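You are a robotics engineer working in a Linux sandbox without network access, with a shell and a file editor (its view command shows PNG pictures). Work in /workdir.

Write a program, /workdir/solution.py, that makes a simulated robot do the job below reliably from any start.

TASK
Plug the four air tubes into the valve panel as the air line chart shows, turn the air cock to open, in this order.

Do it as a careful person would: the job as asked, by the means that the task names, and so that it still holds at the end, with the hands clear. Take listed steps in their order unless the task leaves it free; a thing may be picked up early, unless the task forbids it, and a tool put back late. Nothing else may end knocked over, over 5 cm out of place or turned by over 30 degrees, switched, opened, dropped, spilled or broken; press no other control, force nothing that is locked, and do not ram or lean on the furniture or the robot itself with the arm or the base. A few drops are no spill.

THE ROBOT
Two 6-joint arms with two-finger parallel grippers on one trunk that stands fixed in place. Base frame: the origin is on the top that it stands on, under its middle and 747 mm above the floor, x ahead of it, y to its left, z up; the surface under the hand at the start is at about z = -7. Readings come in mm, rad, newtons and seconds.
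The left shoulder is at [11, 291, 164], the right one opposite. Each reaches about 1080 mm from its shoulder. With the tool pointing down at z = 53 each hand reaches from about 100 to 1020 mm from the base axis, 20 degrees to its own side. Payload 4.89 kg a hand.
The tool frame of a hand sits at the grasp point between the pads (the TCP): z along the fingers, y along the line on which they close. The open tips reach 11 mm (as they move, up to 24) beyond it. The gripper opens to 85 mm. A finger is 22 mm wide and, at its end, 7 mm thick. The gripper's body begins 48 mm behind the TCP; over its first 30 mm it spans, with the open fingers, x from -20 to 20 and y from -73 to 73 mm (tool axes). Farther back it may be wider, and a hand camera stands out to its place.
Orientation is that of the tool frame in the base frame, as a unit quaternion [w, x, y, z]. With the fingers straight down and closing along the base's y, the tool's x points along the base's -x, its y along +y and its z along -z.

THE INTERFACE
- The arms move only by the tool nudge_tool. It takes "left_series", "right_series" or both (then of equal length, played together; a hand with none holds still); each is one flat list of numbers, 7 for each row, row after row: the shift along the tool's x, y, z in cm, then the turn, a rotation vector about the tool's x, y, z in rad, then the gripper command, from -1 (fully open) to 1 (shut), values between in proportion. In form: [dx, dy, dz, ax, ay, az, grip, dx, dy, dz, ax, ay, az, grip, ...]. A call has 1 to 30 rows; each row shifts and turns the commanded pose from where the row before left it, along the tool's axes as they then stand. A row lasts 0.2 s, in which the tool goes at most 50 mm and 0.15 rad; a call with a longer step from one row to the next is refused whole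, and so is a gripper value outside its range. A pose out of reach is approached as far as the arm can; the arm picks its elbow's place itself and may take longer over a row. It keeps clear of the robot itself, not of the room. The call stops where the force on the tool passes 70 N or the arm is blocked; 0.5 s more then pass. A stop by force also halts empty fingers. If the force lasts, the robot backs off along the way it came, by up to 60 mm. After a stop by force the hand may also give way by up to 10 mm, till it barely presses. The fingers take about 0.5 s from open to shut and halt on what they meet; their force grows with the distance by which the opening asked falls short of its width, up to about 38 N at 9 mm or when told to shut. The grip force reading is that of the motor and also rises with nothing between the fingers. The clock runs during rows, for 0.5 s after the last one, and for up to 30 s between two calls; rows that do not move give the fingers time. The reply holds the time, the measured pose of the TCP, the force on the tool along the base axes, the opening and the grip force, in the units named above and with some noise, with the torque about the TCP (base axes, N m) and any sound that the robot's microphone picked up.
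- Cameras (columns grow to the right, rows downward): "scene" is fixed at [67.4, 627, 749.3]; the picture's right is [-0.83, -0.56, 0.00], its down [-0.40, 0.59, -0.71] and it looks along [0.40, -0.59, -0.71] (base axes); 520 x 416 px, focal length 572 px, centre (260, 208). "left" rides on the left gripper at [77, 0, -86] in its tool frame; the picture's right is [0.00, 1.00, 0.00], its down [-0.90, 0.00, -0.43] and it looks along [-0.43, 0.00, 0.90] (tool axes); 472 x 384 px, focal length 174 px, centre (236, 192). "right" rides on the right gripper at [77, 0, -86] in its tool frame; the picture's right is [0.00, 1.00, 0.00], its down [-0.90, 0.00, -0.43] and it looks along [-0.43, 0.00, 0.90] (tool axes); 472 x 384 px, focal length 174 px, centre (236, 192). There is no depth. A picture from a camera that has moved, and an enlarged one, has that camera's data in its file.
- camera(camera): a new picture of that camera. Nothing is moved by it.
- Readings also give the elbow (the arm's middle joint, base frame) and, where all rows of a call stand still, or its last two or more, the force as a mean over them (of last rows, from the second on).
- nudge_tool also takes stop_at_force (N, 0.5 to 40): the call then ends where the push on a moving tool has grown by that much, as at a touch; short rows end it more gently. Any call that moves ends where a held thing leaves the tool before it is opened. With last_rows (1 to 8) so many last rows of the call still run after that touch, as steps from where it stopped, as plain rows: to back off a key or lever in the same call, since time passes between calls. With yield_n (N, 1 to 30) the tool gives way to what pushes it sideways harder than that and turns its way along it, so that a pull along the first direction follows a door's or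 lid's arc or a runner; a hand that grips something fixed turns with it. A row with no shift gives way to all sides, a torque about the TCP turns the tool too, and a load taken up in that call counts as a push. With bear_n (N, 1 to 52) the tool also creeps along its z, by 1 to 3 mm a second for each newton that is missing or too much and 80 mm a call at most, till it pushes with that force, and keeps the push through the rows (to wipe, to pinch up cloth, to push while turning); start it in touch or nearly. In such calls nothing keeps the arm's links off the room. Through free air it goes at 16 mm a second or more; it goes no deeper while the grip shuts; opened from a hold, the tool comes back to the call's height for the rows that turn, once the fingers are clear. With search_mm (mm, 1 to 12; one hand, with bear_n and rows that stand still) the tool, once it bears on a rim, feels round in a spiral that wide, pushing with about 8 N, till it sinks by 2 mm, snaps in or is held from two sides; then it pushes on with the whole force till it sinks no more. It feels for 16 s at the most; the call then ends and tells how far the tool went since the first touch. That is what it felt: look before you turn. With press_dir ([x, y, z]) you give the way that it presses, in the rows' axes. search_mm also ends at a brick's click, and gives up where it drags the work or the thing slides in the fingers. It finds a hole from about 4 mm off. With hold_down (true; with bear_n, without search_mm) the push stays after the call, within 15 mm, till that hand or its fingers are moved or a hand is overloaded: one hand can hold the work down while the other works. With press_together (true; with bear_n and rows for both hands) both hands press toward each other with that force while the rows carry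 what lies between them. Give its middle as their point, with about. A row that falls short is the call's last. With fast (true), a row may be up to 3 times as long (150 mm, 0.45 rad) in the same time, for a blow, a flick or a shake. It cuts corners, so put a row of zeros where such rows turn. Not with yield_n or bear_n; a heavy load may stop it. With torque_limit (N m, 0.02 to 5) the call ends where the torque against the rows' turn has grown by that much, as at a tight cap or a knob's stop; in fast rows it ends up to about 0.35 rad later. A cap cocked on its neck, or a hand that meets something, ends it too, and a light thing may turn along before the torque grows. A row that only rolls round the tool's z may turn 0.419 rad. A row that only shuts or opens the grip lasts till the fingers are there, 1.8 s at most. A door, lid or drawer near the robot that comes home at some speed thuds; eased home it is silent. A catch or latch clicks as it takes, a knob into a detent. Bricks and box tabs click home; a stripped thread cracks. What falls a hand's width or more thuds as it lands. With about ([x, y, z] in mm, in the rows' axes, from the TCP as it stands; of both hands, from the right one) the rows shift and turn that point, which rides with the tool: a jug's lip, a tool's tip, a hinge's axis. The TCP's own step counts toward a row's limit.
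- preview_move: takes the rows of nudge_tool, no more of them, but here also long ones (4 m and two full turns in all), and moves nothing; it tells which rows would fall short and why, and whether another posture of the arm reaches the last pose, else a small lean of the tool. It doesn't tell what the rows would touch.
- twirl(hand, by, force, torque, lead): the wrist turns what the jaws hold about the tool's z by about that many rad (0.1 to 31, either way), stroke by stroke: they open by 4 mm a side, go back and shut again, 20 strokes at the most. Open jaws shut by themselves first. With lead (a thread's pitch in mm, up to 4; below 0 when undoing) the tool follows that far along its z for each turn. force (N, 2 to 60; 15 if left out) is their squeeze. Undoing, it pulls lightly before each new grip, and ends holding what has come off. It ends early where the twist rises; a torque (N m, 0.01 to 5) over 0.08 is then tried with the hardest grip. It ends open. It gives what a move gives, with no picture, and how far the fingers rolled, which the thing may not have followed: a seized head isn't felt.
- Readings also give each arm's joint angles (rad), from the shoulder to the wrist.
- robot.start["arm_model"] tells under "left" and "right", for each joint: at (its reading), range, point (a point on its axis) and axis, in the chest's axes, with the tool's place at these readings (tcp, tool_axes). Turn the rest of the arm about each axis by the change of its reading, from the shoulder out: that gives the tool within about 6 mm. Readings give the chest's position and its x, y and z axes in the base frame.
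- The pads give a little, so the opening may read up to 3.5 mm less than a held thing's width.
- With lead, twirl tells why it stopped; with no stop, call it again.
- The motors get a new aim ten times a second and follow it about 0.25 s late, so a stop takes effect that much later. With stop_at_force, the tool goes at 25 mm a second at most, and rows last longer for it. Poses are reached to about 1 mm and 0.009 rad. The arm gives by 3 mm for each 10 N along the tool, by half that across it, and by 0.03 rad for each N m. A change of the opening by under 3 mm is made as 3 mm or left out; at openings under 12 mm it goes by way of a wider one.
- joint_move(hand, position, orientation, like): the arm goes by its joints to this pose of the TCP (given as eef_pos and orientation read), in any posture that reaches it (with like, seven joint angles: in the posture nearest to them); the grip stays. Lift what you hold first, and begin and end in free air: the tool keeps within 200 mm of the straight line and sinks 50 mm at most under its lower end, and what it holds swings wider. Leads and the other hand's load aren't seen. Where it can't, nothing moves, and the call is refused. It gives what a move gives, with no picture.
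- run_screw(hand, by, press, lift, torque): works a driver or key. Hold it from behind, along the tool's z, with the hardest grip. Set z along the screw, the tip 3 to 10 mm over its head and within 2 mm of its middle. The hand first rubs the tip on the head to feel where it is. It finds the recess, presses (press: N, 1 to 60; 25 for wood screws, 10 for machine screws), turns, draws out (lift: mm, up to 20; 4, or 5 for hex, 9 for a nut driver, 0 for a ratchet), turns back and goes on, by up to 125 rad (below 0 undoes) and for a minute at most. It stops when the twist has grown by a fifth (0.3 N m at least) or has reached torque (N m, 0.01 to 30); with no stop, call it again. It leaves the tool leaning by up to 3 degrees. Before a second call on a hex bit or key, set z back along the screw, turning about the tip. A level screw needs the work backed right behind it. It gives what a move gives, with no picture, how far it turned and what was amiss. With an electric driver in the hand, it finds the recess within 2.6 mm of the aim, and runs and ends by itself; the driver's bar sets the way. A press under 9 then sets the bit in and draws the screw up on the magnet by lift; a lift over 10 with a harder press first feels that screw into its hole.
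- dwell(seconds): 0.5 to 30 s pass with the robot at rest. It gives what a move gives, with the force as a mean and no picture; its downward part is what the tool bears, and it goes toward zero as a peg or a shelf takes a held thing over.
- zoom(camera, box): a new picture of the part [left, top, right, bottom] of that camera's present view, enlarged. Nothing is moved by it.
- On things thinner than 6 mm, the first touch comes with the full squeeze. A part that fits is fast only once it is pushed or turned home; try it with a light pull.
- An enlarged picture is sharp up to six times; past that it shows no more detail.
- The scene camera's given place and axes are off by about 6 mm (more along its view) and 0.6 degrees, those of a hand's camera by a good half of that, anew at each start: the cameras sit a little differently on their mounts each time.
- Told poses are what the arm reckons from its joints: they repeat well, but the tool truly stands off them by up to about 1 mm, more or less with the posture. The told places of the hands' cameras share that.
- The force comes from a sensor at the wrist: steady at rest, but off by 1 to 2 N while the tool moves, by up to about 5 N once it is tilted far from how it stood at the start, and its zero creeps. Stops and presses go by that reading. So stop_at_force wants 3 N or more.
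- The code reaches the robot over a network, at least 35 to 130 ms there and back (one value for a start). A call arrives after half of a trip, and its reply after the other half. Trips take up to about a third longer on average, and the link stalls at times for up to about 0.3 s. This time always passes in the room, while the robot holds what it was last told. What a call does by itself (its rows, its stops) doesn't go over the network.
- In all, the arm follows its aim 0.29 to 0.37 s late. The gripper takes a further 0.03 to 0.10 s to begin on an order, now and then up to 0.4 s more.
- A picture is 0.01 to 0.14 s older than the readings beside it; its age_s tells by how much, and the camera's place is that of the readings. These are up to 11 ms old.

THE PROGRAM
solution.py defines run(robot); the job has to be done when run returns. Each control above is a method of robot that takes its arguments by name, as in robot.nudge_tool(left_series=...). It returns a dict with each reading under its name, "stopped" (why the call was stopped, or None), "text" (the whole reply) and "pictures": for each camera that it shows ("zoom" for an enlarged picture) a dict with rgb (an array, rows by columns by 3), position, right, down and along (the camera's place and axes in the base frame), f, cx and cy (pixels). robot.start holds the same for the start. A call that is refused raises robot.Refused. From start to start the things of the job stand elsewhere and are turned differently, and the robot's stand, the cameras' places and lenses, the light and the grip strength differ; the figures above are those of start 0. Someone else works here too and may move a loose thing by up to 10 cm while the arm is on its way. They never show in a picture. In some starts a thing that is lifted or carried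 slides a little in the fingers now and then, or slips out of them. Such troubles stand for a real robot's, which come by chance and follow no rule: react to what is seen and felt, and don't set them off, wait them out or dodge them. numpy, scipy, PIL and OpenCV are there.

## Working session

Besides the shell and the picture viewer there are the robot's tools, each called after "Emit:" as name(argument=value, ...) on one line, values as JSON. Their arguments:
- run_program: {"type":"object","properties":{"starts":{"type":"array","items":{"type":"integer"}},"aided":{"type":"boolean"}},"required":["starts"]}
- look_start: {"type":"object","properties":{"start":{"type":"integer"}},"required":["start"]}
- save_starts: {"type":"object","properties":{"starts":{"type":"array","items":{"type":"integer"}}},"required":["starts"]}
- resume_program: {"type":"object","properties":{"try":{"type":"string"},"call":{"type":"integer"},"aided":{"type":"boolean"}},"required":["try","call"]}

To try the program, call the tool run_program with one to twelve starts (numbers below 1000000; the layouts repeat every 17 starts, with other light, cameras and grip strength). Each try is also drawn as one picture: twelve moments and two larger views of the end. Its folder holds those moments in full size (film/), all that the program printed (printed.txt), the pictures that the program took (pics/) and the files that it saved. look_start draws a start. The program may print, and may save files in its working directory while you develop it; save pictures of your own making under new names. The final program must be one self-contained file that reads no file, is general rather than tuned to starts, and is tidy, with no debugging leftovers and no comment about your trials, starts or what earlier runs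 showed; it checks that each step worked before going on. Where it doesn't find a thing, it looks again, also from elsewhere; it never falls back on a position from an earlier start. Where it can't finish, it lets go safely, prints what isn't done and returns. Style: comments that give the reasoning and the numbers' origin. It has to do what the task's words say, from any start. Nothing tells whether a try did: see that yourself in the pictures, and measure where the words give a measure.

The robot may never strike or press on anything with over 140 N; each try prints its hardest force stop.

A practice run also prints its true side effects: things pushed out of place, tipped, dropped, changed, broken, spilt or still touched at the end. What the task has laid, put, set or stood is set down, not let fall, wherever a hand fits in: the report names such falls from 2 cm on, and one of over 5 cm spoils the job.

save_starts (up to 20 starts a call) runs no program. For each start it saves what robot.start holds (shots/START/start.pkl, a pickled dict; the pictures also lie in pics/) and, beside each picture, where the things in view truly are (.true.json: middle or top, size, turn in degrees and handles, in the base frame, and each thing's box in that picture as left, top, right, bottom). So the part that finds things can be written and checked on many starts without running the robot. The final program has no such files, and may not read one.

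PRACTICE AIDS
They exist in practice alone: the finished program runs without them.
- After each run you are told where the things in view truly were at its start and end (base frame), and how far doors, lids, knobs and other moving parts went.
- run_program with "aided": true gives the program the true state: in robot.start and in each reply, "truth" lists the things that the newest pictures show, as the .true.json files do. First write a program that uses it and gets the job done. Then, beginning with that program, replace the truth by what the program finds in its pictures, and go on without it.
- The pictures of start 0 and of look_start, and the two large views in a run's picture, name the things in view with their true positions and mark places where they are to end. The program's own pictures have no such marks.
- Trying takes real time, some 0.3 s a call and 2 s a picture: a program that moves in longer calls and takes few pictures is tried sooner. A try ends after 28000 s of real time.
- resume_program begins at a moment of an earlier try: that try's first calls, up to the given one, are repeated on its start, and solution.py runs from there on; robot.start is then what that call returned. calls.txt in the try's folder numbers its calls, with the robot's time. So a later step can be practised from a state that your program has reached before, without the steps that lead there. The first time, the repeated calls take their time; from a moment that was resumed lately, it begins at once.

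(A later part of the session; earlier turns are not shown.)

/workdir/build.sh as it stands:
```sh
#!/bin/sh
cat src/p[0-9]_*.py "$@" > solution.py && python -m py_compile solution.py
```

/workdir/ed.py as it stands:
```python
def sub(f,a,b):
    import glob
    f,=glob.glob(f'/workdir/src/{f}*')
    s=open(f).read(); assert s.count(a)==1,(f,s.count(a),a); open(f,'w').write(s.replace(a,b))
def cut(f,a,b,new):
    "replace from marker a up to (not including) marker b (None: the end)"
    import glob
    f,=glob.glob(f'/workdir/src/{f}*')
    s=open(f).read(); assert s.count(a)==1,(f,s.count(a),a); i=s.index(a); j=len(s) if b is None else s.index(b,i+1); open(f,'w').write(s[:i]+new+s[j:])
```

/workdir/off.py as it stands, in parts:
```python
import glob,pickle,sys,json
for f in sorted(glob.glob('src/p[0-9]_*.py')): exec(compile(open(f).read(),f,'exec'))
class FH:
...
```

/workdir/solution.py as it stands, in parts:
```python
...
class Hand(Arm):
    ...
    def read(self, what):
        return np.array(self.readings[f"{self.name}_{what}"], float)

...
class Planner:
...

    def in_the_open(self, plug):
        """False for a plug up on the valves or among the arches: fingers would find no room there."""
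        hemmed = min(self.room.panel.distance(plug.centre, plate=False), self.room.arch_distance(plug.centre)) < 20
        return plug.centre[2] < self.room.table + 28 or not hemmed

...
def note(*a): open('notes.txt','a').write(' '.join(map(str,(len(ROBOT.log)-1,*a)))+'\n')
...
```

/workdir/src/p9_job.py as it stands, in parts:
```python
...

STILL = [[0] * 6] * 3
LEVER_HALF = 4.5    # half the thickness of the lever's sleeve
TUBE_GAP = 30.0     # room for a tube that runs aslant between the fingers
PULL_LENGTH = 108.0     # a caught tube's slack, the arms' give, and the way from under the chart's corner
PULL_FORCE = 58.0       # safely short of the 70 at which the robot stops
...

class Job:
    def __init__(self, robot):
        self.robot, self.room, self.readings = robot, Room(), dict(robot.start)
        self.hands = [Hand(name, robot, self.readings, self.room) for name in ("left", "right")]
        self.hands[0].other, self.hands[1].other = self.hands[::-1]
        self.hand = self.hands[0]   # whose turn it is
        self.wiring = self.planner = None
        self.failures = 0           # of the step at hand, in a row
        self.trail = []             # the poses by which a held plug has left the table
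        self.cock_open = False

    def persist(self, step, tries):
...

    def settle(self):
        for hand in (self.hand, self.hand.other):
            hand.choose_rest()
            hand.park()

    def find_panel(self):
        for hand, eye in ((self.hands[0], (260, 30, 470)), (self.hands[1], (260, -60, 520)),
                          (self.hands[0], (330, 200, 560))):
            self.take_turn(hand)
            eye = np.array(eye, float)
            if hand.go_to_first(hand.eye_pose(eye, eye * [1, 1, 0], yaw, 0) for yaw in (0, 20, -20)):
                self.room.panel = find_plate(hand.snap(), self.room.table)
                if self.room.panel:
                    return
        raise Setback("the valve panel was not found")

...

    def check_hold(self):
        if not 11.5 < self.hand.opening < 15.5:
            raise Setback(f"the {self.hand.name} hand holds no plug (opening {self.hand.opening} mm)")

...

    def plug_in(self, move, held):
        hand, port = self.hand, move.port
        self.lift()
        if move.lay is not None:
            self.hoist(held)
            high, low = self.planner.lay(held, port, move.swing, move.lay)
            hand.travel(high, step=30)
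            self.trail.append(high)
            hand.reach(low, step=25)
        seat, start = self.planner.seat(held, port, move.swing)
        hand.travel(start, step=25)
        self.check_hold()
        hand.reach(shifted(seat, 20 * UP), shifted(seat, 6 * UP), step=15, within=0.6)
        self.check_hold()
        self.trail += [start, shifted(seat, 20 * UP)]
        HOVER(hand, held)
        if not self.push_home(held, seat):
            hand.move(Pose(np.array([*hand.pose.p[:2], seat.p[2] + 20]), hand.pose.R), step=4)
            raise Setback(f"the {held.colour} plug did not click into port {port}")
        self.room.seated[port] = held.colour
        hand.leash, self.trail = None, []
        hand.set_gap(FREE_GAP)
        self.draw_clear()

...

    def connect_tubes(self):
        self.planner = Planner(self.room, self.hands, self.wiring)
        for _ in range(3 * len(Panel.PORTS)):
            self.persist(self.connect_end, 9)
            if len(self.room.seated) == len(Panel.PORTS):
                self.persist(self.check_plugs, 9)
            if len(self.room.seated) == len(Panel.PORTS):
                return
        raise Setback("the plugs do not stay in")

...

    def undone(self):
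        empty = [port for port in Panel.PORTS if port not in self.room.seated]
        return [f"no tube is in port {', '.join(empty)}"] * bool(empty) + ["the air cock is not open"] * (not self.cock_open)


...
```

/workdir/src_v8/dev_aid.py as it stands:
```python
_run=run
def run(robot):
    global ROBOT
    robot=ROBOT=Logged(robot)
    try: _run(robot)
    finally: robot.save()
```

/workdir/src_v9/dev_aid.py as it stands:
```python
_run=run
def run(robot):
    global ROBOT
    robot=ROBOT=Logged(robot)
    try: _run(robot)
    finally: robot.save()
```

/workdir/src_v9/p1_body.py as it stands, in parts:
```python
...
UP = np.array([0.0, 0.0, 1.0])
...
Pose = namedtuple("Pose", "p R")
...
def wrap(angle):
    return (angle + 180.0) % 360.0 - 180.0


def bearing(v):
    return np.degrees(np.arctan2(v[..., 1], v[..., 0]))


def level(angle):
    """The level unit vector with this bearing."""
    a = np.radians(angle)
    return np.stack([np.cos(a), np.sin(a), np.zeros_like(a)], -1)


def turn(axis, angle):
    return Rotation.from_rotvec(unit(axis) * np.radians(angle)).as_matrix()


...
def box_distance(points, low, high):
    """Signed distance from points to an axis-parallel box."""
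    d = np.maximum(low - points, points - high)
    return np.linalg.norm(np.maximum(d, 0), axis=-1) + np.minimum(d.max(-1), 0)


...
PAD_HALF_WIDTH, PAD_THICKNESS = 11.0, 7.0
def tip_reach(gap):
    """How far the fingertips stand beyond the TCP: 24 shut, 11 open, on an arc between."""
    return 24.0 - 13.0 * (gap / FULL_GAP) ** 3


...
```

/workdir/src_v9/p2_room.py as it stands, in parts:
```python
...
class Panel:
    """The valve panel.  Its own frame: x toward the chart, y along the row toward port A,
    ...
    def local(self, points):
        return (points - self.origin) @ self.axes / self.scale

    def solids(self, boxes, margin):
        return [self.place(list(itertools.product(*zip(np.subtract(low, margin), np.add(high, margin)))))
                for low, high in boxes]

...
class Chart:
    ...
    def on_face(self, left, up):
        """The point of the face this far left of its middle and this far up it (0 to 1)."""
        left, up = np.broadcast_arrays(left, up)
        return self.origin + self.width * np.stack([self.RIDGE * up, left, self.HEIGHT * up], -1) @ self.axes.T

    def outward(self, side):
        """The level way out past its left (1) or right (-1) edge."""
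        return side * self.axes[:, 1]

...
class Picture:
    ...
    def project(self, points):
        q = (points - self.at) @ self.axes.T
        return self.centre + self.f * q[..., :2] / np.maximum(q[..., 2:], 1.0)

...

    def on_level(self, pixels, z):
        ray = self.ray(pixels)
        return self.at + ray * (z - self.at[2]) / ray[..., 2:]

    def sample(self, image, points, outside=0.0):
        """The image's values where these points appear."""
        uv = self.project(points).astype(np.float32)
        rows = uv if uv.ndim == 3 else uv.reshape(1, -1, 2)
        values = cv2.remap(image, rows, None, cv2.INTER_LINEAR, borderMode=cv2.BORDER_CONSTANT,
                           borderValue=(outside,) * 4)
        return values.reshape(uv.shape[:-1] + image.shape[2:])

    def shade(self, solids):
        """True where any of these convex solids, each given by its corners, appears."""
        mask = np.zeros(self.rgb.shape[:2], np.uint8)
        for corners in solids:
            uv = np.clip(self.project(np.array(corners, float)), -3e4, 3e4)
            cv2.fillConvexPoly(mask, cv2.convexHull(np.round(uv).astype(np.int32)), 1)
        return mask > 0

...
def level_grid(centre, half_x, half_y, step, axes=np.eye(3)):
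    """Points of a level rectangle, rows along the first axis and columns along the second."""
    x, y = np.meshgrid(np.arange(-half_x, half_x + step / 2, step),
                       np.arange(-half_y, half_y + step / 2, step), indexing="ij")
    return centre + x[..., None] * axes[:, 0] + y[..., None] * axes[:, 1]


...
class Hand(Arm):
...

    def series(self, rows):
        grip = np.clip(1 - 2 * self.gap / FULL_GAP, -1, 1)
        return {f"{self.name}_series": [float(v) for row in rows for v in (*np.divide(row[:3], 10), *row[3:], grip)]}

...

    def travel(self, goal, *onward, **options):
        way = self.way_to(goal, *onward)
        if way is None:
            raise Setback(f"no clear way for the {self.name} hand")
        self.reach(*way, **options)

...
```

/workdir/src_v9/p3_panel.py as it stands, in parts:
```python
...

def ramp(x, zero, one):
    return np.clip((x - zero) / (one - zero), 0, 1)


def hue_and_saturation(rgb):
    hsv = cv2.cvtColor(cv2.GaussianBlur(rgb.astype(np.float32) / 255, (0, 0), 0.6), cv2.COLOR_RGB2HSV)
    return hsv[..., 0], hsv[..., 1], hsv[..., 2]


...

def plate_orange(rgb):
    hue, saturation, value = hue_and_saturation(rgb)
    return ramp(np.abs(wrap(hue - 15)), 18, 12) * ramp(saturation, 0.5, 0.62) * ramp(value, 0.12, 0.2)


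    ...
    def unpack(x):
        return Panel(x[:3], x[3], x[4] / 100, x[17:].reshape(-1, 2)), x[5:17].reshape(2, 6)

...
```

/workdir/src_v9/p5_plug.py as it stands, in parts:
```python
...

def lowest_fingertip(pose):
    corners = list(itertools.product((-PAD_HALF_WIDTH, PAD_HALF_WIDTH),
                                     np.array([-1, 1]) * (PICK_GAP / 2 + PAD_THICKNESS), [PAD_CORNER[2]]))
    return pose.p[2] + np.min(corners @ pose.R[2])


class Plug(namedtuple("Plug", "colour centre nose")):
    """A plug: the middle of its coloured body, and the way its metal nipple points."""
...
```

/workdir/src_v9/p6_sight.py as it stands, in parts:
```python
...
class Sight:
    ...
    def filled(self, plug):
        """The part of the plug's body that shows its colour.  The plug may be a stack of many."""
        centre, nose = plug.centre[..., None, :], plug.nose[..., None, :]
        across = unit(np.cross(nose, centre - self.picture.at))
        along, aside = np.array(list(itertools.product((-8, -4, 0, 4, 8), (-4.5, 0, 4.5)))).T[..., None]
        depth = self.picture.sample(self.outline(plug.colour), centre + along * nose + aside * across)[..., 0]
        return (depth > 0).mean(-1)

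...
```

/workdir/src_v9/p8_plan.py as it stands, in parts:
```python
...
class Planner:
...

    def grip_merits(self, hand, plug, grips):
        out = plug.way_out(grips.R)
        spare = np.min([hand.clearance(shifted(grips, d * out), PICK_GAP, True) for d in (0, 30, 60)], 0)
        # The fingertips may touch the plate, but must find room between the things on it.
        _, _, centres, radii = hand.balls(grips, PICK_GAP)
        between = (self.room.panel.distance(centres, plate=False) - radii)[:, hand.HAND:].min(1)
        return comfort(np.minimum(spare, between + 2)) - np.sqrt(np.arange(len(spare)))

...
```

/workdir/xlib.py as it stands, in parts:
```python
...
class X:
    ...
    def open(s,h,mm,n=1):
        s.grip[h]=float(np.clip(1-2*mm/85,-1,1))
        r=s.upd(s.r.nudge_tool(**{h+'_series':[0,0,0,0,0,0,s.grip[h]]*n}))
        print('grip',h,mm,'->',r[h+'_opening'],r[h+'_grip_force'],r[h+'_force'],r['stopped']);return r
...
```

```bash
cd /workdir && cat > final.py <<'E'
# builds the final solution.py: the sources without the development calls
import ast,glob,sys
s=''.join(open(f).read() for f in sorted(glob.glob('src/p[0-9]_*.py')))
drop=set()
for n in ast.walk(ast.parse(s)):
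    if isinstance(n,ast.Expr) and isinstance(n.value,ast.Call) and getattr(n.value.func,'id',None) in('note','HOVER','NEXT','PULL'):
        drop|=set(range(n.lineno,n.end_lineno+1))
s=''.join(l for i,l in enumerate(s.splitlines(True),1) if i not in drop)
compile(s,'solution.py','exec')
open(sys.argv[1] if len(sys.argv)>1 else 'solution.py','w').write(s)
for w in('note(','TRUTH','truth','tchart','ROBOT','open('): assert w not in s.replace('in_the_open(',''),w
print(len(s.splitlines()),'lines')
for i,l in enumerate(s.splitlines(),1):
    if len(l)>120: print(i,len(l),l)
E
python final.py /tmp/f.py; python -m pyflakes /tmp/f.py 2>&1 | head; python -m pycodestyle --max-line-length=120 /tmp/f.py 2>&1 | head -3
```

```text
1964 lines
276 126             distances.append(box_distance(self.panel.local(points), np.array([60.0, 580, -99]), np.array([900.0, 2000, 250])))
616 121             grid = level_grid((nearest + 300) * outward + table * UP, 300, 900, step, turn(UP, bearing(outward)))[:, ::3]
871 132         hue, plate = wrap(hue_and_saturation(picture.rgb)[0]), picture.shade(room.panel.solids([Panel.PLATE, *Panel.FITTINGS], 1.5))
994 122         tries = Plug(guess.colour, np.concatenate([guess.centre + s * noses for s in (-3, 0, 3)]), np.tile(noses, (3, 1)))
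1002 130     view = np.mean([sight.picture.at for sight in sights if sight.filled(best) > 0.5] or [sights[-1].picture.at], 0) - best.centre
1459 123             for view in (("1234", 50, 0), ("1234", -20, -18), ("1234", -95, 15), (cylinder, -130, 10), ("1234", -170, 35)):
1797 121         return Pose(chart.on_face(side / 2, 0.125) + (half + 1) * chart.outward(side) - (tip_reach(0) - 22) * R[:, 2], R)
1891 128         tips = list(itertools.product((-PAD_HALF_WIDTH, PAD_HALF_WIDTH), (-PAD_THICKNESS, PAD_THICKNESS), [tip_reach(0)])) @ R.T
1896 123         return Pose(axis - 47 * level(way) - (((edges - middle) @ onward).max() + LEVER_HALF + apart) * onward - middle, R)
1949 125         return [f"no tube is in port {', '.join(empty)}"] * bool(empty) + ["the air cock is not open"] * (not self.cock_open)
python3.13: No module named pyflakes
python3.13: No module named pycodestyle
```

```bash
cd /workdir && python - <<'E'
from ed import *
sub('p2','''            distances.append(box_distance(self.panel.local(points), np.array([60.0, 580, -99]), np.array([900.0, 2000, 250])))
''','''            # Other people's things stand on the bench beyond the panel's left end.
            distances.append(box_distance(self.panel.local(points), np.array([60.0, 580, -99]),
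                                          np.array([900.0, 2000, 250])))
''')
sub('p3','''            grid = level_grid((nearest + 300) * outward + table * UP, 300, 900, step, turn(UP, bearing(outward)))[:, ::3]
            seen = picture.sample(warmth, grid, np.nan)
''','''            grid = level_grid((nearest + 300) * outward + table * UP, 300, 900, step, turn(UP, bearing(outward)))
            seen = picture.sample(warmth, grid[:, ::3], np.nan)
''')
sub('p6','''        hue, plate = wrap(hue_and_saturation(picture.rgb)[0]), picture.shade(room.panel.solids([Panel.PLATE, *Panel.FITTINGS], 1.5))
''','''        hue = wrap(hue_and_saturation(picture.rgb)[0])
        plate = picture.shade(room.panel.solids([Panel.PLATE, *Panel.FITTINGS], 1.5))
''')
sub('p6','''        tries = Plug(guess.colour, np.concatenate([guess.centre + s * noses for s in (-3, 0, 3)]), np.tile(noses, (3, 1)))
''','''        centres = np.concatenate([guess.centre + s * noses for s in (-3, 0, 3)])
        tries = Plug(guess.colour, centres, np.tile(noses, (3, 1)))
''')
sub('p6','''    view = np.mean([sight.picture.at for sight in sights if sight.filled(best) > 0.5] or [sights[-1].picture.at], 0) - best.centre
''','''    eyes = [sight.picture.at for sight in sights if sight.filled(best) > 0.5] or [sights[-1].picture.at]
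    view = np.mean(eyes, 0) - best.centre
''')
sub('p9','''            for view in (("1234", 50, 0), ("1234", -20, -18), ("1234", -95, 15), (cylinder, -130, 10), ("1234", -170, 35)):
''','''            for view in (("1234", 50, 0), ("1234", -20, -18), ("1234", -95, 15),
                         (cylinder, -130, 10), ("1234", -170, 35)):
''')
sub('p9','''        return Pose(chart.on_face(side / 2, 0.125) + (half + 1) * chart.outward(side) - (tip_reach(0) - 22) * R[:, 2], R)
''','''        beside = chart.on_face(side / 2, 0.125) + (half + 1) * chart.outward(side)
        return Pose(beside - (tip_reach(0) - 22) * R[:, 2], R)
''')
sub('p9','''        tips = list(itertools.product((-PAD_HALF_WIDTH, PAD_HALF_WIDTH), (-PAD_THICKNESS, PAD_THICKNESS), [tip_reach(0)])) @ R.T
''','''        tips = [(x * PAD_HALF_WIDTH, y * PAD_THICKNESS, tip_reach(0)) for x in (-1, 1) for y in (-1, 1)] @ R.T
''')
sub('p9','''        return Pose(axis - 47 * level(way) - (((edges - middle) @ onward).max() + LEVER_HALF + apart) * onward - middle, R)
''','''        behind = ((edges - middle) @ onward).max() + LEVER_HALF + apart
        return Pose(axis - LEVER_ARM * level(way) - behind * onward - middle, R)
''')
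sub('p9','''STILL = [[0] * 6] * 3
LEVER_HALF = 4.5    # half the thickness of the lever's sleeve
TUBE_GAP = 30.0     # room for a tube that runs aslant between the fingers
''','''STILL = [[0] * 6] * 3   # rows that do not move
LEVER_HALF = 4.5        # half the thickness of the lever's sleeve
LEVER_ARM = 47.0        # the fingers push this far out along it, with their whole width still on it
TUBE_GAP = 30.0         # room for a tube that runs aslant between the fingers
''')
sub('p9','''        empty = [port for port in Panel.PORTS if port not in self.room.seated]
        return [f"no tube is in port {', '.join(empty)}"] * bool(empty) + ["the air cock is not open"] * (not self.cock_open)
''','''        empty = [f"no tube is in port {port}" for port in Panel.PORTS if port not in self.room.seated]
        return empty + ([] if self.cock_open else ["the air cock is not open"])
''')
E
python final.py /tmp/f.py
python - <<'E'
import ast,re,collections
s=open('/tmp/f.py').read(); t=ast.parse(s)
words=collections.Counter()
for n in ast.walk(t):
    if isinstance(n,ast.Name) and isinstance(n.ctx,ast.Load): words[n.id]+=1
    if isinstance(n,ast.Attribute) and isinstance(n.ctx,ast.Load): words[n.attr]+=1
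for n in ast.walk(t):
    if isinstance(n,(ast.FunctionDef,ast.ClassDef)) and not words[n.name]: print('unused def',n.name)
    if isinstance(n,ast.Attribute) and isinstance(n.ctx,ast.Store) and not words[n.attr]: print('unused attr',n.attr)
    if isinstance(n,ast.Name) and isinstance(n.ctx,ast.Store) and not words[n.id] and n.id!='_': print('unused name',n.id,n.lineno)
    if isinstance(n,ast.FunctionDef):
        st={m.id for m in ast.walk(n) if isinstance(m,ast.Name) and isinstance(m.ctx,ast.Store)}|{a.arg for a in n.args.args}
        ld={m.id for m in ast.walk(n) if isinstance(m,ast.Name) and isinstance(m.ctx,ast.Load)}
        if st-ld-{'_','self'}: print(n.name,n.lineno,st-ld-{'_','self'})
    if isinstance(n,(ast.Import,ast.ImportFrom)):
        for a in n.names:
            if not words[a.asname or a.name]: print('import',a.name)
print([n.name for n in ast.walk(t) if isinstance(n,(ast.FunctionDef,ast.ClassDef)) and not ast.get_docstring(n)])
E
grep -n -i -E "\b(start [0-9]|trial|practice|earlier|runs? showed|debug|tried|tuned)\b" /tmp/f.py
```

```text
1973 lines
unused def run
['unit', 'wrap', 'bearing', 'turn', 'shifted', 'stacked', 'segment_distance', 'ramp', 'hue_and_saturation', 'plate_orange', 'lowest_fingertip', 'Job', 'run', '__init__', '__init__', 'place', 'local', 'solids', 'distance', '__init__', 'distance', '__init__', '__init__', 'project', 'ray', 'on_level', '__init__', 'read', 'pose', 'opening', 'series', 'travel', 'set_gap', 'park', 'around', 'unpack', 'misses', 'residuals', 'tip', 'tilt', 'in_tool', 'in_room', '__init__', 'match', 'unpack', 'refine', 'shows', '__init__', 'free_ports', 'grip_merits', '__init__', 'settle', 'find_panel', 'find_chart', 'check_hold', 'plug_in', 'connect_tubes', 'stand_clear', 'undone', 'raised', 'length', 'clear', 'residuals',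 'look']
695:        trial, mounts = unpack(x)
698:        return np.array([(picture.project(trial.ports[name]) - pixel)
699:                         * np.linalg.norm(trial.ports[name] - picture.at) / picture.f
748:    its tube.  Any two dots are tried as the row's ends, which fixes the card's place and size."""
```

```bash
cd /workdir && python - <<'E'
from ed import *
sub('p3','''        trial, mounts = unpack(x)
''','''        model, mounts = unpack(x)
''')
sub('p3','''        return np.array([(picture.project(trial.ports[name]) - pixel)
                         * np.linalg.norm(trial.ports[name] - picture.at) / picture.f''','''        return np.array([(picture.project(model.ports[name]) - pixel)
                         * np.linalg.norm(model.ports[name] - picture.at) / picture.f''')
sub('p3','''def ramp(x, zero, one):
''','''def ramp(x, zero, one):
    """A soft threshold: 0 where x is `zero` or beyond, 1 where it is `one` or beyond."""
''')
sub('p3','''def plate_orange(rgb):
''','''def plate_orange(rgb):
    """How clearly each pixel has the colour of the panel's plate (0 to 1)."""
''')
sub('p2','''    def on_level(self, pixels, z):
''','''    def on_level(self, pixels, z):
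        """The points at this height that appear at these pixels."""
''')
sub('p2','''    def series(self, rows):
''','''    def series(self, rows):
        """The rows as the robot takes them: shifts in cm, and with the gripper's command."""
''')
sub('p2','''    def travel(self, goal, *onward, **options):
''','''    def travel(self, goal, *onward, **options):
        """Go by a clear way to the goal, and from there straight through any further poses."""
''')
sub('p5','''def lowest_fingertip(pose):
''','''def lowest_fingertip(pose):
    """The height of the lowest corner of fingers that are opened to pick a plug."""
''')
sub('p8','''    def grip_merits(self, hand, plug, grips):
''','''    def grip_merits(self, hand, plug, grips):
        """The merit of each grip, by the room on the way to it and by its rank."""
''')
sub('p9','''class Job:
''','''class Job:
    """The steps of the job.  Each makes sure that it has worked, and raises a Setback if not."""

''')
sub('p9','''    def settle(self):
''','''    def settle(self):
        """Take both hands to where they rest best, by what is known of the room so far."""
''')
sub('p9','''    def find_panel(self):
''','''    def find_panel(self):
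        """Look straight down on the bench before the robot, from up to three places."""
''')
sub('p9','''    def check_hold(self):
''','''    def check_hold(self):
        """The opening tells a plug's body (13.3 across) from its collar (10), the tube (6) or nothing."""
''')
sub('p9','''    def plug_in(self, move, held):
''','''    def plug_in(self, move, held):
        """Take the held plug to its port, push it home and let go.  With a tube's first end, the tube
        is laid out on the way, so that its other end comes to lie where a hand can take it."""
''')
sub('p9','''    def connect_tubes(self):
''','''    def connect_tubes(self):
        """One end after another, until a last look shows all eight in their ports."""
''')
sub('p9','''    def undone(self):
''','''    def undone(self):
        """What is left of the job, in words."""
''')
E
python final.py /tmp/f.py && ./build.sh src/dev_log.py src/dev_note.py src/dev_aid.py && python t_smoke.py 043_start1057 2>&1 | tail -3; rm -rf src_v9; cp -r src src_v9
```

```text
1989 lines
043_start1057 red D 0 [('b', 123, -174, -2.0), ('b', 86, 216, -inf), ('y', 259, -281, -4.0), ('y', 194, 106, -4.0), ('r', 146, -223, -0.0), ('r', 139, 170, -0.0), ('g', 252, 29, -3.0)]
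    B left [220. 200. -45.] -0.0    4 left [220. 200. -45.] -0.0    D left [220. 200. -45.] -0.0    1 left [220. 200. -45.] -0.0
```

Emit:
run_program(starts=[1105,1106,1107,1108,1109,1110,1111,1112,1113,1114,1115,1116])

```text
start 1105: the program ran to its end; ended at 569 s after 315 calls; force stops 0; side effects: none; picture: runs/052_start1105/film.png
truly, at the start (base frame, mm): blue air tube middle [402.0, 107.0, -2.0]; blue air plug middle [393.0, 307.0, -1.0], turned 7.0 degrees; blue air plug middle [370.0, -90.0, 0.0], turned -177.0 degrees; yellow air tube middle [404.0, -102.0, -3.0]; yellow air plug middle [399.0, 96.0, -1.0], turned -147.0 degrees; yellow air plug middle [457.0, -292.0, -1.0], turned 18.0 degrees; red air tube middle [457.0, 65.0, -3.0]; red air plug middle [491.0, 262.0, -1.0], turned 162.0 degrees; red air plug middle [458.0, -135.0, -1.0], turned -6.0 degrees; green air tube middle [492.0, -2.0, -3.0]; green air plug middle [490.0, 199.0, -1.0], turned 175.0 degrees; green air plug middle [497.0, -202.0, -1.0], turned -8.0 degrees; air cock middle [263.0, -229.0, 37.0], turned to 0.0 degrees (shut 0.0, open 90.0); air line chart middle [630.0, 104.0, 118.0], turned -95.0 degrees
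truly, at the end (base frame, mm): blue air tube middle [253.0, 29.0, 149.0]; blue air plug middle [235.0, 99.0, 51.0], turned 154.0 degrees; blue air plug middle [252.0, -67.0, 51.0], turned -52.0 degrees; yellow air tube middle [247.0, 141.0, 151.0]; yellow air plug middle [237.0, 64.0, 51.0], turned -164.0 degrees; yellow air plug middle [243.0, 234.0, 51.0], turned 53.0 degrees; red air tube middle [262.0, -69.0, 145.0]; red air plug middle [238.0, 30.0, 51.0], turned -119.0 degrees; red air plug middle [254.0, -138.0, 51.0], turned 39.0 degrees; green air tube middle [250.0, 89.0, 150.0]; green air plug middle [245.0, 162.0, 51.0], turned 138.0 degrees; green air plug middle [239.0, -4.0, 51.0], turned -18.0 degrees; air cock middle [292.0, -256.0, 37.0], turned to 90.0 degrees (shut 0.0, open 90.0)
truly, parts that move: air cock turns from 0 (shut) to 90 (open) degrees: 0 at the start, 0 to 90 on the way, 90 at the end
real time 751 cpu 71

start 1106: the program ran to its end; ended at 523 s after 303 calls; force stops 0; side effects: none; picture: runs/052_start1106/film.png
truly, at the start (base frame, mm): blue air tube middle [383.0, -87.0, 2.0]; blue air plug middle [372.0, 114.0, 5.0], turned -174.0 degrees; blue air plug middle [371.0, -288.0, 5.0], turned -6.0 degrees; yellow air tube middle [339.0, -10.0, 2.0]; yellow air plug middle [357.0, 189.0, 5.0], turned -1.0 degrees; yellow air plug middle [298.0, -204.0, 5.0], turned 176.0 degrees; red air tube middle [397.0, -65.0, 4.0]; red air plug middle [463.0, 125.0, 5.0], turned -20.0 degrees; red air plug middle [327.0, -255.0, 5.0], turned 159.0 degrees; green air tube middle [550.0, 16.0, 2.0]; green air plug middle [570.0, 213.0, 5.0], turned -177.0 degrees; green air plug middle [485.0, -174.0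, 5.0], turned -26.0 degrees; air cock middle [201.0, -233.0, 44.0], turned to 0.0 degrees (shut 0.0, open 90.0); air line chart middle [641.0, -73.0, 132.0], turned -105.0 degrees
truly, at the end (base frame, mm): blue air tube middle [266.0, 29.0, 152.0]; blue air plug middle [232.0, -69.0, 58.0], turned 120.0 degrees; blue air plug middle [258.0, 99.0, 58.0], turned -49.0 degrees; yellow air tube middle [272.0, 157.0, 158.0]; yellow air plug middle [300.0, 232.0, 58.0], turned 126.0 degrees; yellow air plug middle [250.0, 65.0, 58.0], turned -55.0 degrees; red air tube middle [245.0, -45.0, 155.0]; red air plug middle [216.0, -141.0, 58.0], turned 144.0 degrees; red air plug middle [242.0, 31.0, 58.0], turned -85.0 degrees; green air tube middle [283.0, 84.0, 153.0]; green air plug middle [284.0, 160.0, 58.0], turned 113.0 degrees; green air plug middle [235.0, -4.0, 58.0], turned -99.0 degrees; air cock middle [223.0, -268.0, 44.0], turned to 90.0 degrees (shut 0.0, open 90.0)
truly, parts that move: air cock turns from 0 (shut) to 90 (open) degrees: 0 at the start, 0 to 90 on the way, 90 at the end
real time 639 cpu 57

start 1107: the program ran to its end; ended at 626 s after 344 calls; force stops 0; side effects: none; picture: runs/052_start1107/film.png
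truly, at the start (base frame, mm): blue air tube middle [322.0, 74.0, 1.0]; blue air plug middle [323.0, 275.0, 3.0], turned -7.0 degrees; blue air plug middle [336.0, -127.0, 3.0], turned -174.0 degrees; yellow air tube middle [369.0, 98.0, 1.0]; yellow air plug middle [362.0, 299.0, 3.0], turned 2.0 degrees; yellow air plug middle [373.0, -104.0, 3.0], turned -180.0 degrees; red air tube middle [411.0, 122.0, 3.0]; red air plug middle [417.0, 321.0, 4.0], turned -10.0 degrees; red air plug middle [423.0, -79.0, 3.0], turned -175.0 degrees; green air tube middle [402.0, 30.0, 3.0]; green air plug middle [415.0, 216.0, 4.0], turned -61.0 degrees; green air plug middle [403.0, -167.0, 3.0], turned 8.0 degrees; air cock middle [256.0, -214.0, 41.0], turned to 0.0 degrees (shut 0.0, open 90.0); air line chart middle [603.0, 119.0, 133.0], turned -84.0 degrees
truly, at the end (base frame, mm): blue air tube middle [251.0, 2.0, 137.0]; blue air plug middle [238.0, -54.0, 55.0], turned -129.0 degrees; blue air plug middle [215.0, 110.0, 55.0], turned 63.0 degrees; yellow air tube middle [239.0, 178.0, 147.0]; yellow air plug middle [216.0, 245.0, 55.0], turned 144.0 degrees; yellow air plug middle [218.0, 77.0, 55.0], turned -71.0 degrees; red air tube middle [256.0, -60.0, 139.0]; red air plug middle [220.0, 42.0, 55.0], turned -100.0 degrees; red air plug middle [243.0, -125.0, 55.0], turned 14.0 degrees; green air tube middle [252.0, 101.0, 134.0]; green air plug middle [222.0, 8.0, 55.0], turned 129.0 degrees; green air plug middle [222.0, 174.0, 55.0], turned -22.0 degrees; air cock middle [286.0, -241.0, 41.0], turned to 90.0 degrees (shut 0.0, open 90.0)
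truly, parts that move: air cock turns from 0 (shut) to 90 (open) degrees: 0 at the start, 0 to 90 on the way, 90 at the end
real time 829 cpu 70

start 1108: the program ran to its end; ended at 669 s after 410 calls; force stops 0; side effects: none; picture: runs/052_start1108/film.png
truly, at the start (base frame, mm): blue air tube middle [286.0, 105.0, 0.0]; blue air plug middle [234.0, 298.0, 3.0], turned 4.0 degrees; blue air plug middle [359.0, -83.0, 3.0], turned -157.0 degrees; yellow air tube middle [442.0, 30.0, 0.0]; yellow air plug middle [362.0, 215.0, 3.0], turned -156.0 degrees; yellow air plug middle [515.0, -158.0, 3.0], turned 28.0 degrees; red air tube middle [342.0, 69.0, 0.0]; red air plug middle [294.0, 266.0, 3.0], turned -167.0 degrees; red air plug middle [391.0, -126.0, 3.0], turned 14.0 degrees; green air tube middle [539.0, -1.0, 4.0]; green air plug middle [435.0, 151.0, 3.0], turned -130.0 degrees; green air plug middle [696.0, -100.0, 4.0], turned 23.0 degrees; air cock middle [279.0, -207.0, 42.0], turned to 0.0 degrees (shut 0.0, open 90.0); air line chart middle [599.0, 180.0, 140.0], turned -77.0 degrees
truly, at the end (base frame, mm): blue air tube middle [232.0, 14.0, 139.0]; blue air plug middle [186.0, 114.0, 56.0], turned -91.0 degrees; blue air plug middle [236.0, -48.0, 56.0], turned 43.0 degrees; yellow air tube middle [182.0, 173.0, 156.0]; yellow air plug middle [195.0, 80.0, 56.0], turned 152.0 degrees; yellow air plug middle [167.0, 251.0, 56.0], turned -32.0 degrees; red air tube middle [249.0, -52.0, 146.0]; red air plug middle [202.0, 46.0, 57.0], turned -136.0 degrees; red air plug middle [252.0, -118.0, 56.0], turned 61.0 degrees; green air tube middle [204.0, 124.0, 144.0]; green air plug middle [184.0, 180.0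, 56.0], turned 142.0 degrees; green air plug middle [210.0, 13.0, 56.0], turned -17.0 degrees; air cock middle [314.0, -229.0, 42.0], turned to 90.0 degrees (shut 0.0, open 90.0)
truly, parts that move: air cock turns from 0 (shut) to 90 (open) degrees: 0 at the start, 0 to 90 on the way, 90 at the end
real time 866 cpu 57

start 1109: the program ran to its end; ended at 614 s after 342 calls; force stops 0; side effects: none; picture: runs/052_start1109/film.png
truly, at the start (base frame, mm): blue air tube middle [408.0, 144.0, -3.0]; blue air plug middle [379.0, 343.0, 0.0], turned 9.0 degrees; blue air plug middle [409.0, -57.0, 0.0], turned 171.0 degrees; yellow air tube middle [416.0, 84.0, -1.0]; yellow air plug middle [356.0, 270.0, 0.0], turned 8.0 degrees; yellow air plug middle [409.0, -114.0, 0.0], turned 169.0 degrees; red air tube middle [450.0, 83.0, -3.0]; red air plug middle [400.0, 277.0, 0.0], turned -160.0 degrees; red air plug middle [478.0, -117.0, 0.0], turned 5.0 degrees; green air tube middle [508.0, 125.0, -3.0]; green air plug middle [456.0, 320.0, 0.0], turned -159.0 degrees; green air plug middle [533.0, -74.0, 0.0], turned 2.0 degrees; air cock middle [294.0, -175.0, 39.0], turned to 0.0 degrees (shut 0.0, open 90.0); air line chart middle [638.0, 224.0, 126.0], turned -81.0 degrees
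truly, at the end (base frame, mm): blue air tube middle [274.0, 60.0, 144.0]; blue air plug middle [230.0, 156.0, 53.0], turned -115.0 degrees; blue air plug middle [265.0, -11.0, 53.0], turned 44.0 degrees; yellow air tube middle [235.0, 207.0, 155.0]; yellow air plug middle [222.0, 294.0, 53.0], turned -152.0 degrees; yellow air plug middle [235.0, 121.0, 53.0], turned -38.0 degrees; red air tube middle [274.0, -11.0, 148.0]; red air plug middle [240.0, 86.0, 54.0], turned -141.0 degrees; red air plug middle [275.0, -84.0, 53.0], turned 54.0 degrees; green air tube middle [240.0, 145.0, 153.0]; green air plug middle [245.0, 51.0, 53.0], turned 120.0 degrees; green air plug middle [232.0, 222.0, 53.0], turned -30.0 degrees; air cock middle [328.0, -200.0, 39.0], turned to 90.0 degrees (shut 0.0, open 90.0)
truly, parts that move: air cock turns from 0 (shut) to 90 (open) degrees: 0 at the start, 0 to 90 on the way, 90 at the end
real time 793 cpu 84

start 1110: the program ran to its end; ended at 568 s after 326 calls; force stops 0; side effects: none; picture: runs/052_start1110/film.png
truly, at the start (base frame, mm): blue air tube middle [368.0, 35.0, 1.0]; blue air plug middle [387.0, 236.0, 4.0], turned -179.0 degrees; blue air plug middle [357.0, -165.0, 4.0], turned -4.0 degrees; yellow air tube middle [489.0, 62.0, 1.0]; yellow air plug middle [472.0, 263.0, 4.0], turned -173.0 degrees; yellow air plug middle [471.0, -134.0, 4.0], turned -23.0 degrees; red air tube middle [506.0, 114.0, 1.0]; red air plug middle [502.0, 316.0, 4.0], turned -180.0 degrees; red air plug middle [506.0, -88.0, 4.0], turned -11.0 degrees; green air tube middle [531.0, -58.0, 1.0]; green air plug middle [547.0, 142.0, 4.0], turned -179.0 degrees; green air plug middle [475.0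, -251.0, 4.0], turned -25.0 degrees; air cock middle [258.0, -229.0, 43.0], turned to 0.0 degrees (shut 0.0, open 90.0); air line chart middle [649.0, 63.0, 123.0], turned -94.0 degrees
truly, at the end (base frame, mm): blue air tube middle [282.0, 39.0, 149.0]; blue air plug middle [259.0, 108.0, 57.0], turned 151.0 degrees; blue air plug middle [261.0, -63.0, 57.0], turned -82.0 degrees; yellow air tube middle [272.0, 163.0, 157.0]; yellow air plug middle [257.0, 73.0, 57.0], turned 143.0 degrees; yellow air plug middle [279.0, 246.0, 57.0], turned 17.0 degrees; red air tube middle [278.0, -70.0, 145.0]; red air plug middle [256.0, 38.0, 57.0], turned -178.0 degrees; red air plug middle [257.0, -136.0, 57.0], turned 41.0 degrees; green air tube middle [266.0, 97.0, 157.0]; green air plug middle [253.0, 3.0, 57.0], turned 119.0 degrees; green air plug middle [275.0, 172.0, 57.0], turned -31.0 degrees; air cock middle [286.0, -260.0, 43.0], turned to 90.0 degrees (shut 0.0, open 90.0)
truly, parts that move: air cock turns from 0 (shut) to 90 (open) degrees: 0 at the start, 0 to 90 on the way, 90 at the end
real time 700 cpu 65

start 1111: the program ran to its end; ended at 544 s after 308 calls; force stops 0; side effects: none; picture: runs/052_start1111/film.png
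truly, at the start (base frame, mm): blue air tube middle [250.0, 28.0, -5.0]; blue air plug middle [247.0, 230.0, -2.0], turned -3.0 degrees; blue air plug middle [279.0, -170.0, -2.0], turned -162.0 degrees; yellow air tube middle [366.0, -60.0, -2.0]; yellow air plug middle [297.0, 129.0, -2.0], turned -137.0 degrees; yellow air plug middle [408.0, -257.0, -2.0], turned 7.0 degrees; red air tube middle [353.0, 22.0, -5.0]; red air plug middle [374.0, 223.0, -2.0], turned 172.0 degrees; red air plug middle [344.0, -180.0, -2.0], turned -1.0 degrees; green air tube middle [398.0, 96.0, -5.0]; green air plug middle [382.0, 297.0, -2.0], turned 112.0 degrees; green air plug middle [413.0, -106.0, -2.0], turned 140.0 degrees; air cock middle [202.0, -228.0, 37.0], turned to 0.0 degrees (shut 0.0, open 90.0); air line chart middle [588.0, 31.0, 121.0], turned -86.0 degrees
truly, at the end (base frame, mm): blue air tube middle [194.0, 36.0, 147.0]; blue air plug middle [188.0, -64.0, 51.0], turned 107.0 degrees; blue air plug middle [169.0, 104.0, 51.0], turned -37.0 degrees; yellow air tube middle [168.0, 161.0, 151.0]; yellow air plug middle [170.0, 69.0, 51.0], turned 137.0 degrees; yellow air plug middle [174.0, 241.0, 51.0], turned -16.0 degrees; red air tube middle [181.0, -46.0, 151.0]; red air plug middle [192.0, -137.0, 51.0], turned 127.0 degrees; red air plug middle [172.0, 34.0, 51.0], turned -4.0 degrees; green air tube middle [167.0, 90.0, 151.0]; green air plug middle [174.0, 0.0, 51.0], turned 122.0 degrees; green air plug middle [177.0, 168.0, 51.0], turned -34.0 degrees; air cock middle [232.0, -256.0, 37.0], turned to 90.0 degrees (shut 0.0, open 90.0)
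truly, parts that move: air cock turns from 0 (shut) to 90 (open) degrees: 0 at the start, 0 to 90 on the way, 90 at the end
real time 701 cpu 80

start 1112: the program ran to its end; ended at 602 s after 367 calls; force stops 0; side effects: none; picture: runs/052_start1112/film.png
truly, at the start (base frame, mm): blue air tube middle [297.0, 62.0, 2.0]; blue air plug middle [251.0, 258.0, 5.0], turned 8.0 degrees; blue air plug middle [361.0, -129.0, 5.0], turned -160.0 degrees; yellow air tube middle [360.0, -42.0, 2.0]; yellow air plug middle [304.0, 152.0, 5.0], turned 18.0 degrees; yellow air plug middle [404.0, -238.0, 5.0], turned -169.0 degrees; red air tube middle [390.0, 178.0, 2.0]; red air plug middle [386.0, 380.0, 5.0], turned -179.0 degrees; red air plug middle [397.0, -23.0, 5.0], turned 2.0 degrees; green air tube middle [420.0, 38.0, 2.0]; green air plug middle [400.0, 238.0, 5.0], turned -180.0 degrees; green air plug middle [479.0, -153.0, 5.0], turned 25.0 degrees; air cock middle [206.0, -187.0, 43.0], turned to 0.0 degrees (shut 0.0, open 90.0); air line chart middle [548.0, 91.0, 125.0], turned -87.0 degrees
truly, at the end (base frame, mm): blue air tube middle [183.0, 68.0, 156.0]; blue air plug middle [190.0, -25.0, 57.0], turned 126.0 degrees; blue air plug middle [167.0, 140.0, 57.0], turned -42.0 degrees; yellow air tube middle [176.0, 194.0, 157.0]; yellow air plug middle [170.0, 275.0, 57.0], turned 170.0 degrees; yellow air plug middle [170.0, 106.0, 57.0], turned -40.0 degrees; red air tube middle [198.0, 0.0, 154.0]; red air plug middle [172.0, 71.0, 57.0], turned 124.0 degrees; red air plug middle [194.0, -97.0, 57.0], turned -53.0 degrees; green air tube middle [179.0, 131.0, 156.0]; green air plug middle [175.0, 203.0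, 57.0], turned 126.0 degrees; green air plug middle [174.0, 37.0, 57.0], turned -24.0 degrees; air cock middle [236.0, -214.0, 43.0], turned to 90.0 degrees (shut 0.0, open 90.0)
truly, parts that move: air cock turns from 0 (shut) to 90 (open) degrees: 0 at the start, 0 to 90 on the way, 90 at the end
real time 754 cpu 74

start 1113: the program ran to its end; ended at 538 s after 301 calls; force stops 0; side effects: none; picture: runs/052_start1113/film.png
truly, at the start (base frame, mm): blue air tube middle [436.0, 52.0, -2.0]; blue air plug middle [389.0, 248.0, 0.0], turned -139.0 degrees; blue air plug middle [461.0, -148.0, 0.0], turned 2.0 degrees; yellow air tube middle [403.0, 104.0, -3.0]; yellow air plug middle [419.0, 305.0, 0.0], turned 168.0 degrees; yellow air plug middle [387.0, -97.0, 0.0], turned 13.0 degrees; red air tube middle [495.0, 7.0, -1.0]; red air plug middle [442.0, 201.0, -1.0], turned -166.0 degrees; red air plug middle [554.0, -187.0, -1.0], turned 18.0 degrees; green air tube middle [486.0, -40.0, -1.0]; green air plug middle [497.0, 160.0, 0.0], turned -6.0 degrees; green air plug middle [472.0, -240.0, 0.0], turned -179.0 degrees; air cock middle [260.0, -203.0, 39.0], turned to 0.0 degrees (shut 0.0, open 90.0); air line chart middle [642.0, 115.0, 130.0], turned -93.0 degrees
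truly, at the end (base frame, mm): blue air tube middle [245.0, 59.0, 152.0]; blue air plug middle [239.0, 134.0, 53.0], turned 134.0 degrees; blue air plug middle [252.0, -37.0, 53.0], turned -48.0 degrees; yellow air tube middle [243.0, 191.0, 154.0]; yellow air plug middle [250.0, 272.0, 53.0], turned 146.0 degrees; yellow air plug middle [240.0, 99.0, 53.0], turned -35.0 degrees; red air tube middle [258.0, -10.0, 150.0]; red air plug middle [240.0, 63.0, 53.0], turned 125.0 degrees; red air plug middle [253.0, -110.0, 53.0], turned -52.0 degrees; green air tube middle [257.0, 120.0, 151.0]; green air plug middle [240.0, 28.0, 53.0], turned -108.0 degrees; green air plug middle [251.0, 199.0, 53.0], turned -165.0 degrees; air cock middle [289.0, -232.0, 39.0], turned to 90.0 degrees (shut 0.0, open 90.0)
truly, parts that move: air cock turns from 0 (shut) to 90 (open) degrees: 0 at the start, 0 to 90 on the way, 90 at the end
real time 685 cpu 62

start 1114: the program ran to its end; ended at 542 s after 304 calls; force stops 0; side effects: none; picture: runs/052_start1114/film.png
truly, at the start (base frame, mm): blue air tube middle [393.0, -70.0, -4.0]; blue air plug middle [327.0, 102.0, -2.0], turned -121.0 degrees; blue air plug middle [387.0, -264.0, -2.0], turned -24.0 degrees; yellow air tube middle [336.0, 41.0, -5.0]; yellow air plug middle [334.0, 242.0, -3.0], turned -173.0 degrees; yellow air plug middle [315.0, -161.0, -3.0], turned -6.0 degrees; red air tube middle [377.0, 149.0, -5.0]; red air plug middle [309.0, 338.0, -3.0], turned -154.0 degrees; red air plug middle [411.0, -50.0, -3.0], turned 5.0 degrees; green air tube middle [424.0, 56.0, -5.0]; green air plug middle [424.0, 256.0, -3.0], turned -9.0 degrees; green air plug middle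 [468.0, -140.0, -3.0], turned -160.0 degrees; air cock middle [264.0, -253.0, 37.0], turned to 0.0 degrees (shut 0.0, open 90.0); air line chart middle [575.0, 117.0, 125.0], turned -76.0 degrees
truly, at the end (base frame, mm): blue air tube middle [167.0, 19.0, 113.0]; blue air plug middle [181.0, 81.0, 52.0], turned 143.0 degrees; blue air plug middle [226.0, -87.0, 52.0], turned 87.0 degrees; yellow air tube middle [165.0, 139.0, 151.0]; yellow air plug middle [188.0, 46.0, 52.0], turned 154.0 degrees; yellow air plug middle [166.0, 222.0, 52.0], turned -20.0 degrees; red air tube middle [246.0, -101.0, 123.0]; red air plug middle [240.0, -161.0, 52.0], turned -140.0 degrees; red air plug middle [195.0, 10.0, 52.0], turned 32.0 degrees; green air tube middle [212.0, 82.0, 143.0]; green air plug middle [201.0, -25.0, 52.0], turned 154.0 degrees; green air plug middle [180.0, 148.0, 52.0], turned -42.0 degrees; air cock middle [299.0, -277.0, 37.0], turned to 90.0 degrees (shut 0.0, open 90.0)
truly, parts that move: air cock turns from 0 (shut) to 90 (open) degrees: 0 at the start, 0 to 90 on the way, 90 at the end
real time 674 cpu 61

start 1115: the program ran to its end; ended at 540 s after 307 calls; force stops 0; side effects: none; picture: runs/052_start1115/film.png
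truly, at the start (base frame, mm): blue air tube middle [396.0, 68.0, -3.0]; blue air plug middle [325.0, 253.0, -2.0], turned 6.0 degrees; blue air plug middle [415.0, -129.0, -2.0], turned 176.0 degrees; yellow air tube middle [303.0, 132.0, -5.0]; yellow air plug middle [341.0, -61.0, -2.0], turned 179.0 degrees; red air tube middle [334.0, 216.0, -5.0]; red air plug middle [378.0, 23.0, -2.0], turned 4.0 degrees; green air tube middle [432.0, 184.0, -5.0]; green air plug middle [377.0, 376.0, -2.0], turned -157.0 degrees; green air plug middle [441.0, -14.0, -2.0], turned -7.0 degrees; air cock middle [239.0, -163.0, 35.0], turned to 0.0 degrees (shut 0.0, open 90.0); air line chart middle [579.0, 72.0, 120.0], turned -86.0 degrees
truly, at the end (base frame, mm): blue air tube middle [193.0, 62.0, 146.0]; blue air plug middle [157.0, 147.0, 49.0], turned -93.0 degrees; blue air plug middle [201.0, -9.0, 49.0], turned 58.0 degrees; yellow air tube middle [180.0, 182.0, 137.0]; yellow air plug middle [141.0, 277.0, 49.0], turned -73.0 degrees; yellow air plug middle [164.0, 114.0, 49.0], turned 46.0 degrees; red air tube middle [200.0, -4.0, 148.0]; red air plug middle [171.0, 81.0, 49.0], turned -66.0 degrees; red air plug middle [215.0, -78.0, 49.0], turned 58.0 degrees; green air tube middle [188.0, 113.0, 142.0]; green air plug middle [178.0, 48.0, 49.0], turned -140.0 degrees; green air plug middle [156.0, 209.0, 49.0], turned 90.0 degrees; air cock middle [272.0, -184.0, 35.0], turned to 90.0 degrees (shut 0.0, open 90.0)
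truly, parts that move: air cock turns from 0 (shut) to 90 (open) degrees: 0 at the start, 0 to 90 on the way, 90 at the end
real time 735 cpu 62

start 1116: the program ran to its end; ended at 619 s after 335 calls; force stops 0; side effects: none; picture: runs/052_start1116/film.png
truly, at the start (base frame, mm): blue air tube middle [186.0, 109.0, 4.0]; blue air plug middle [65.0, 271.0, 7.0], turned 37.0 degrees; blue air plug middle [302.0, -57.0, 7.0], turned -147.0 degrees; yellow air tube middle [326.0, -7.0, 6.0]; yellow air plug middle [254.0, 179.0, 7.0], turned 8.0 degrees; yellow air plug middle [440.0, -171.0, 7.0], turned -137.0 degrees; red air tube middle [264.0, 82.0, 4.0]; red air plug middle [138.0, 240.0, 7.0], turned 127.0 degrees; red air plug middle [405.0, -62.0, 7.0], turned 151.0 degrees; green air tube middle [251.0, 147.0, 5.0]; green air plug middle [142.0, 317.0, 7.0], turned -144.0 degrees; green air plug middle [339.0, -34.0, 7.0], turned 1.0 degrees; air cock middle [275.0, -239.0, 46.0], turned to 0.0 degrees (shut 0.0, open 90.0); air line chart middle [443.0, 224.0, 141.0], turned -59.0 degrees
truly, at the end (base frame, mm): blue air tube middle [153.0, -38.0, 154.0]; blue air plug middle [81.0, 42.0, 62.0], turned -83.0 degrees; blue air plug middle [181.0, -98.0, 62.0], turned 79.0 degrees; yellow air tube middle [58.0, 97.0, 162.0]; yellow air plug middle [18.0, 168.0, 61.0], turned -176.0 degrees; yellow air plug middle [100.0, 13.0, 61.0], turned -51.0 degrees; red air tube middle [199.0, -90.0, 150.0]; red air plug middle [118.0, -18.0, 61.0], turned -106.0 degrees; red air plug middle [220.0, -162.0, 61.0], turned 81.0 degrees; green air tube middle [127.0, 16.0, 147.0]; green air plug middle [137.0, -49.0, 61.0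], turned -132.0 degrees; green air plug middle [57.0, 105.0, 61.0], turned 98.0 degrees; air cock middle [316.0, -249.0, 46.0], turned to 90.0 degrees (shut 0.0, open 90.0)
truly, parts that move: air cock turns from 0 (shut) to 90 (open) degrees: 0 at the start, 0 to 90 on the way, 90 at the end
real time 875 cpu 86
```

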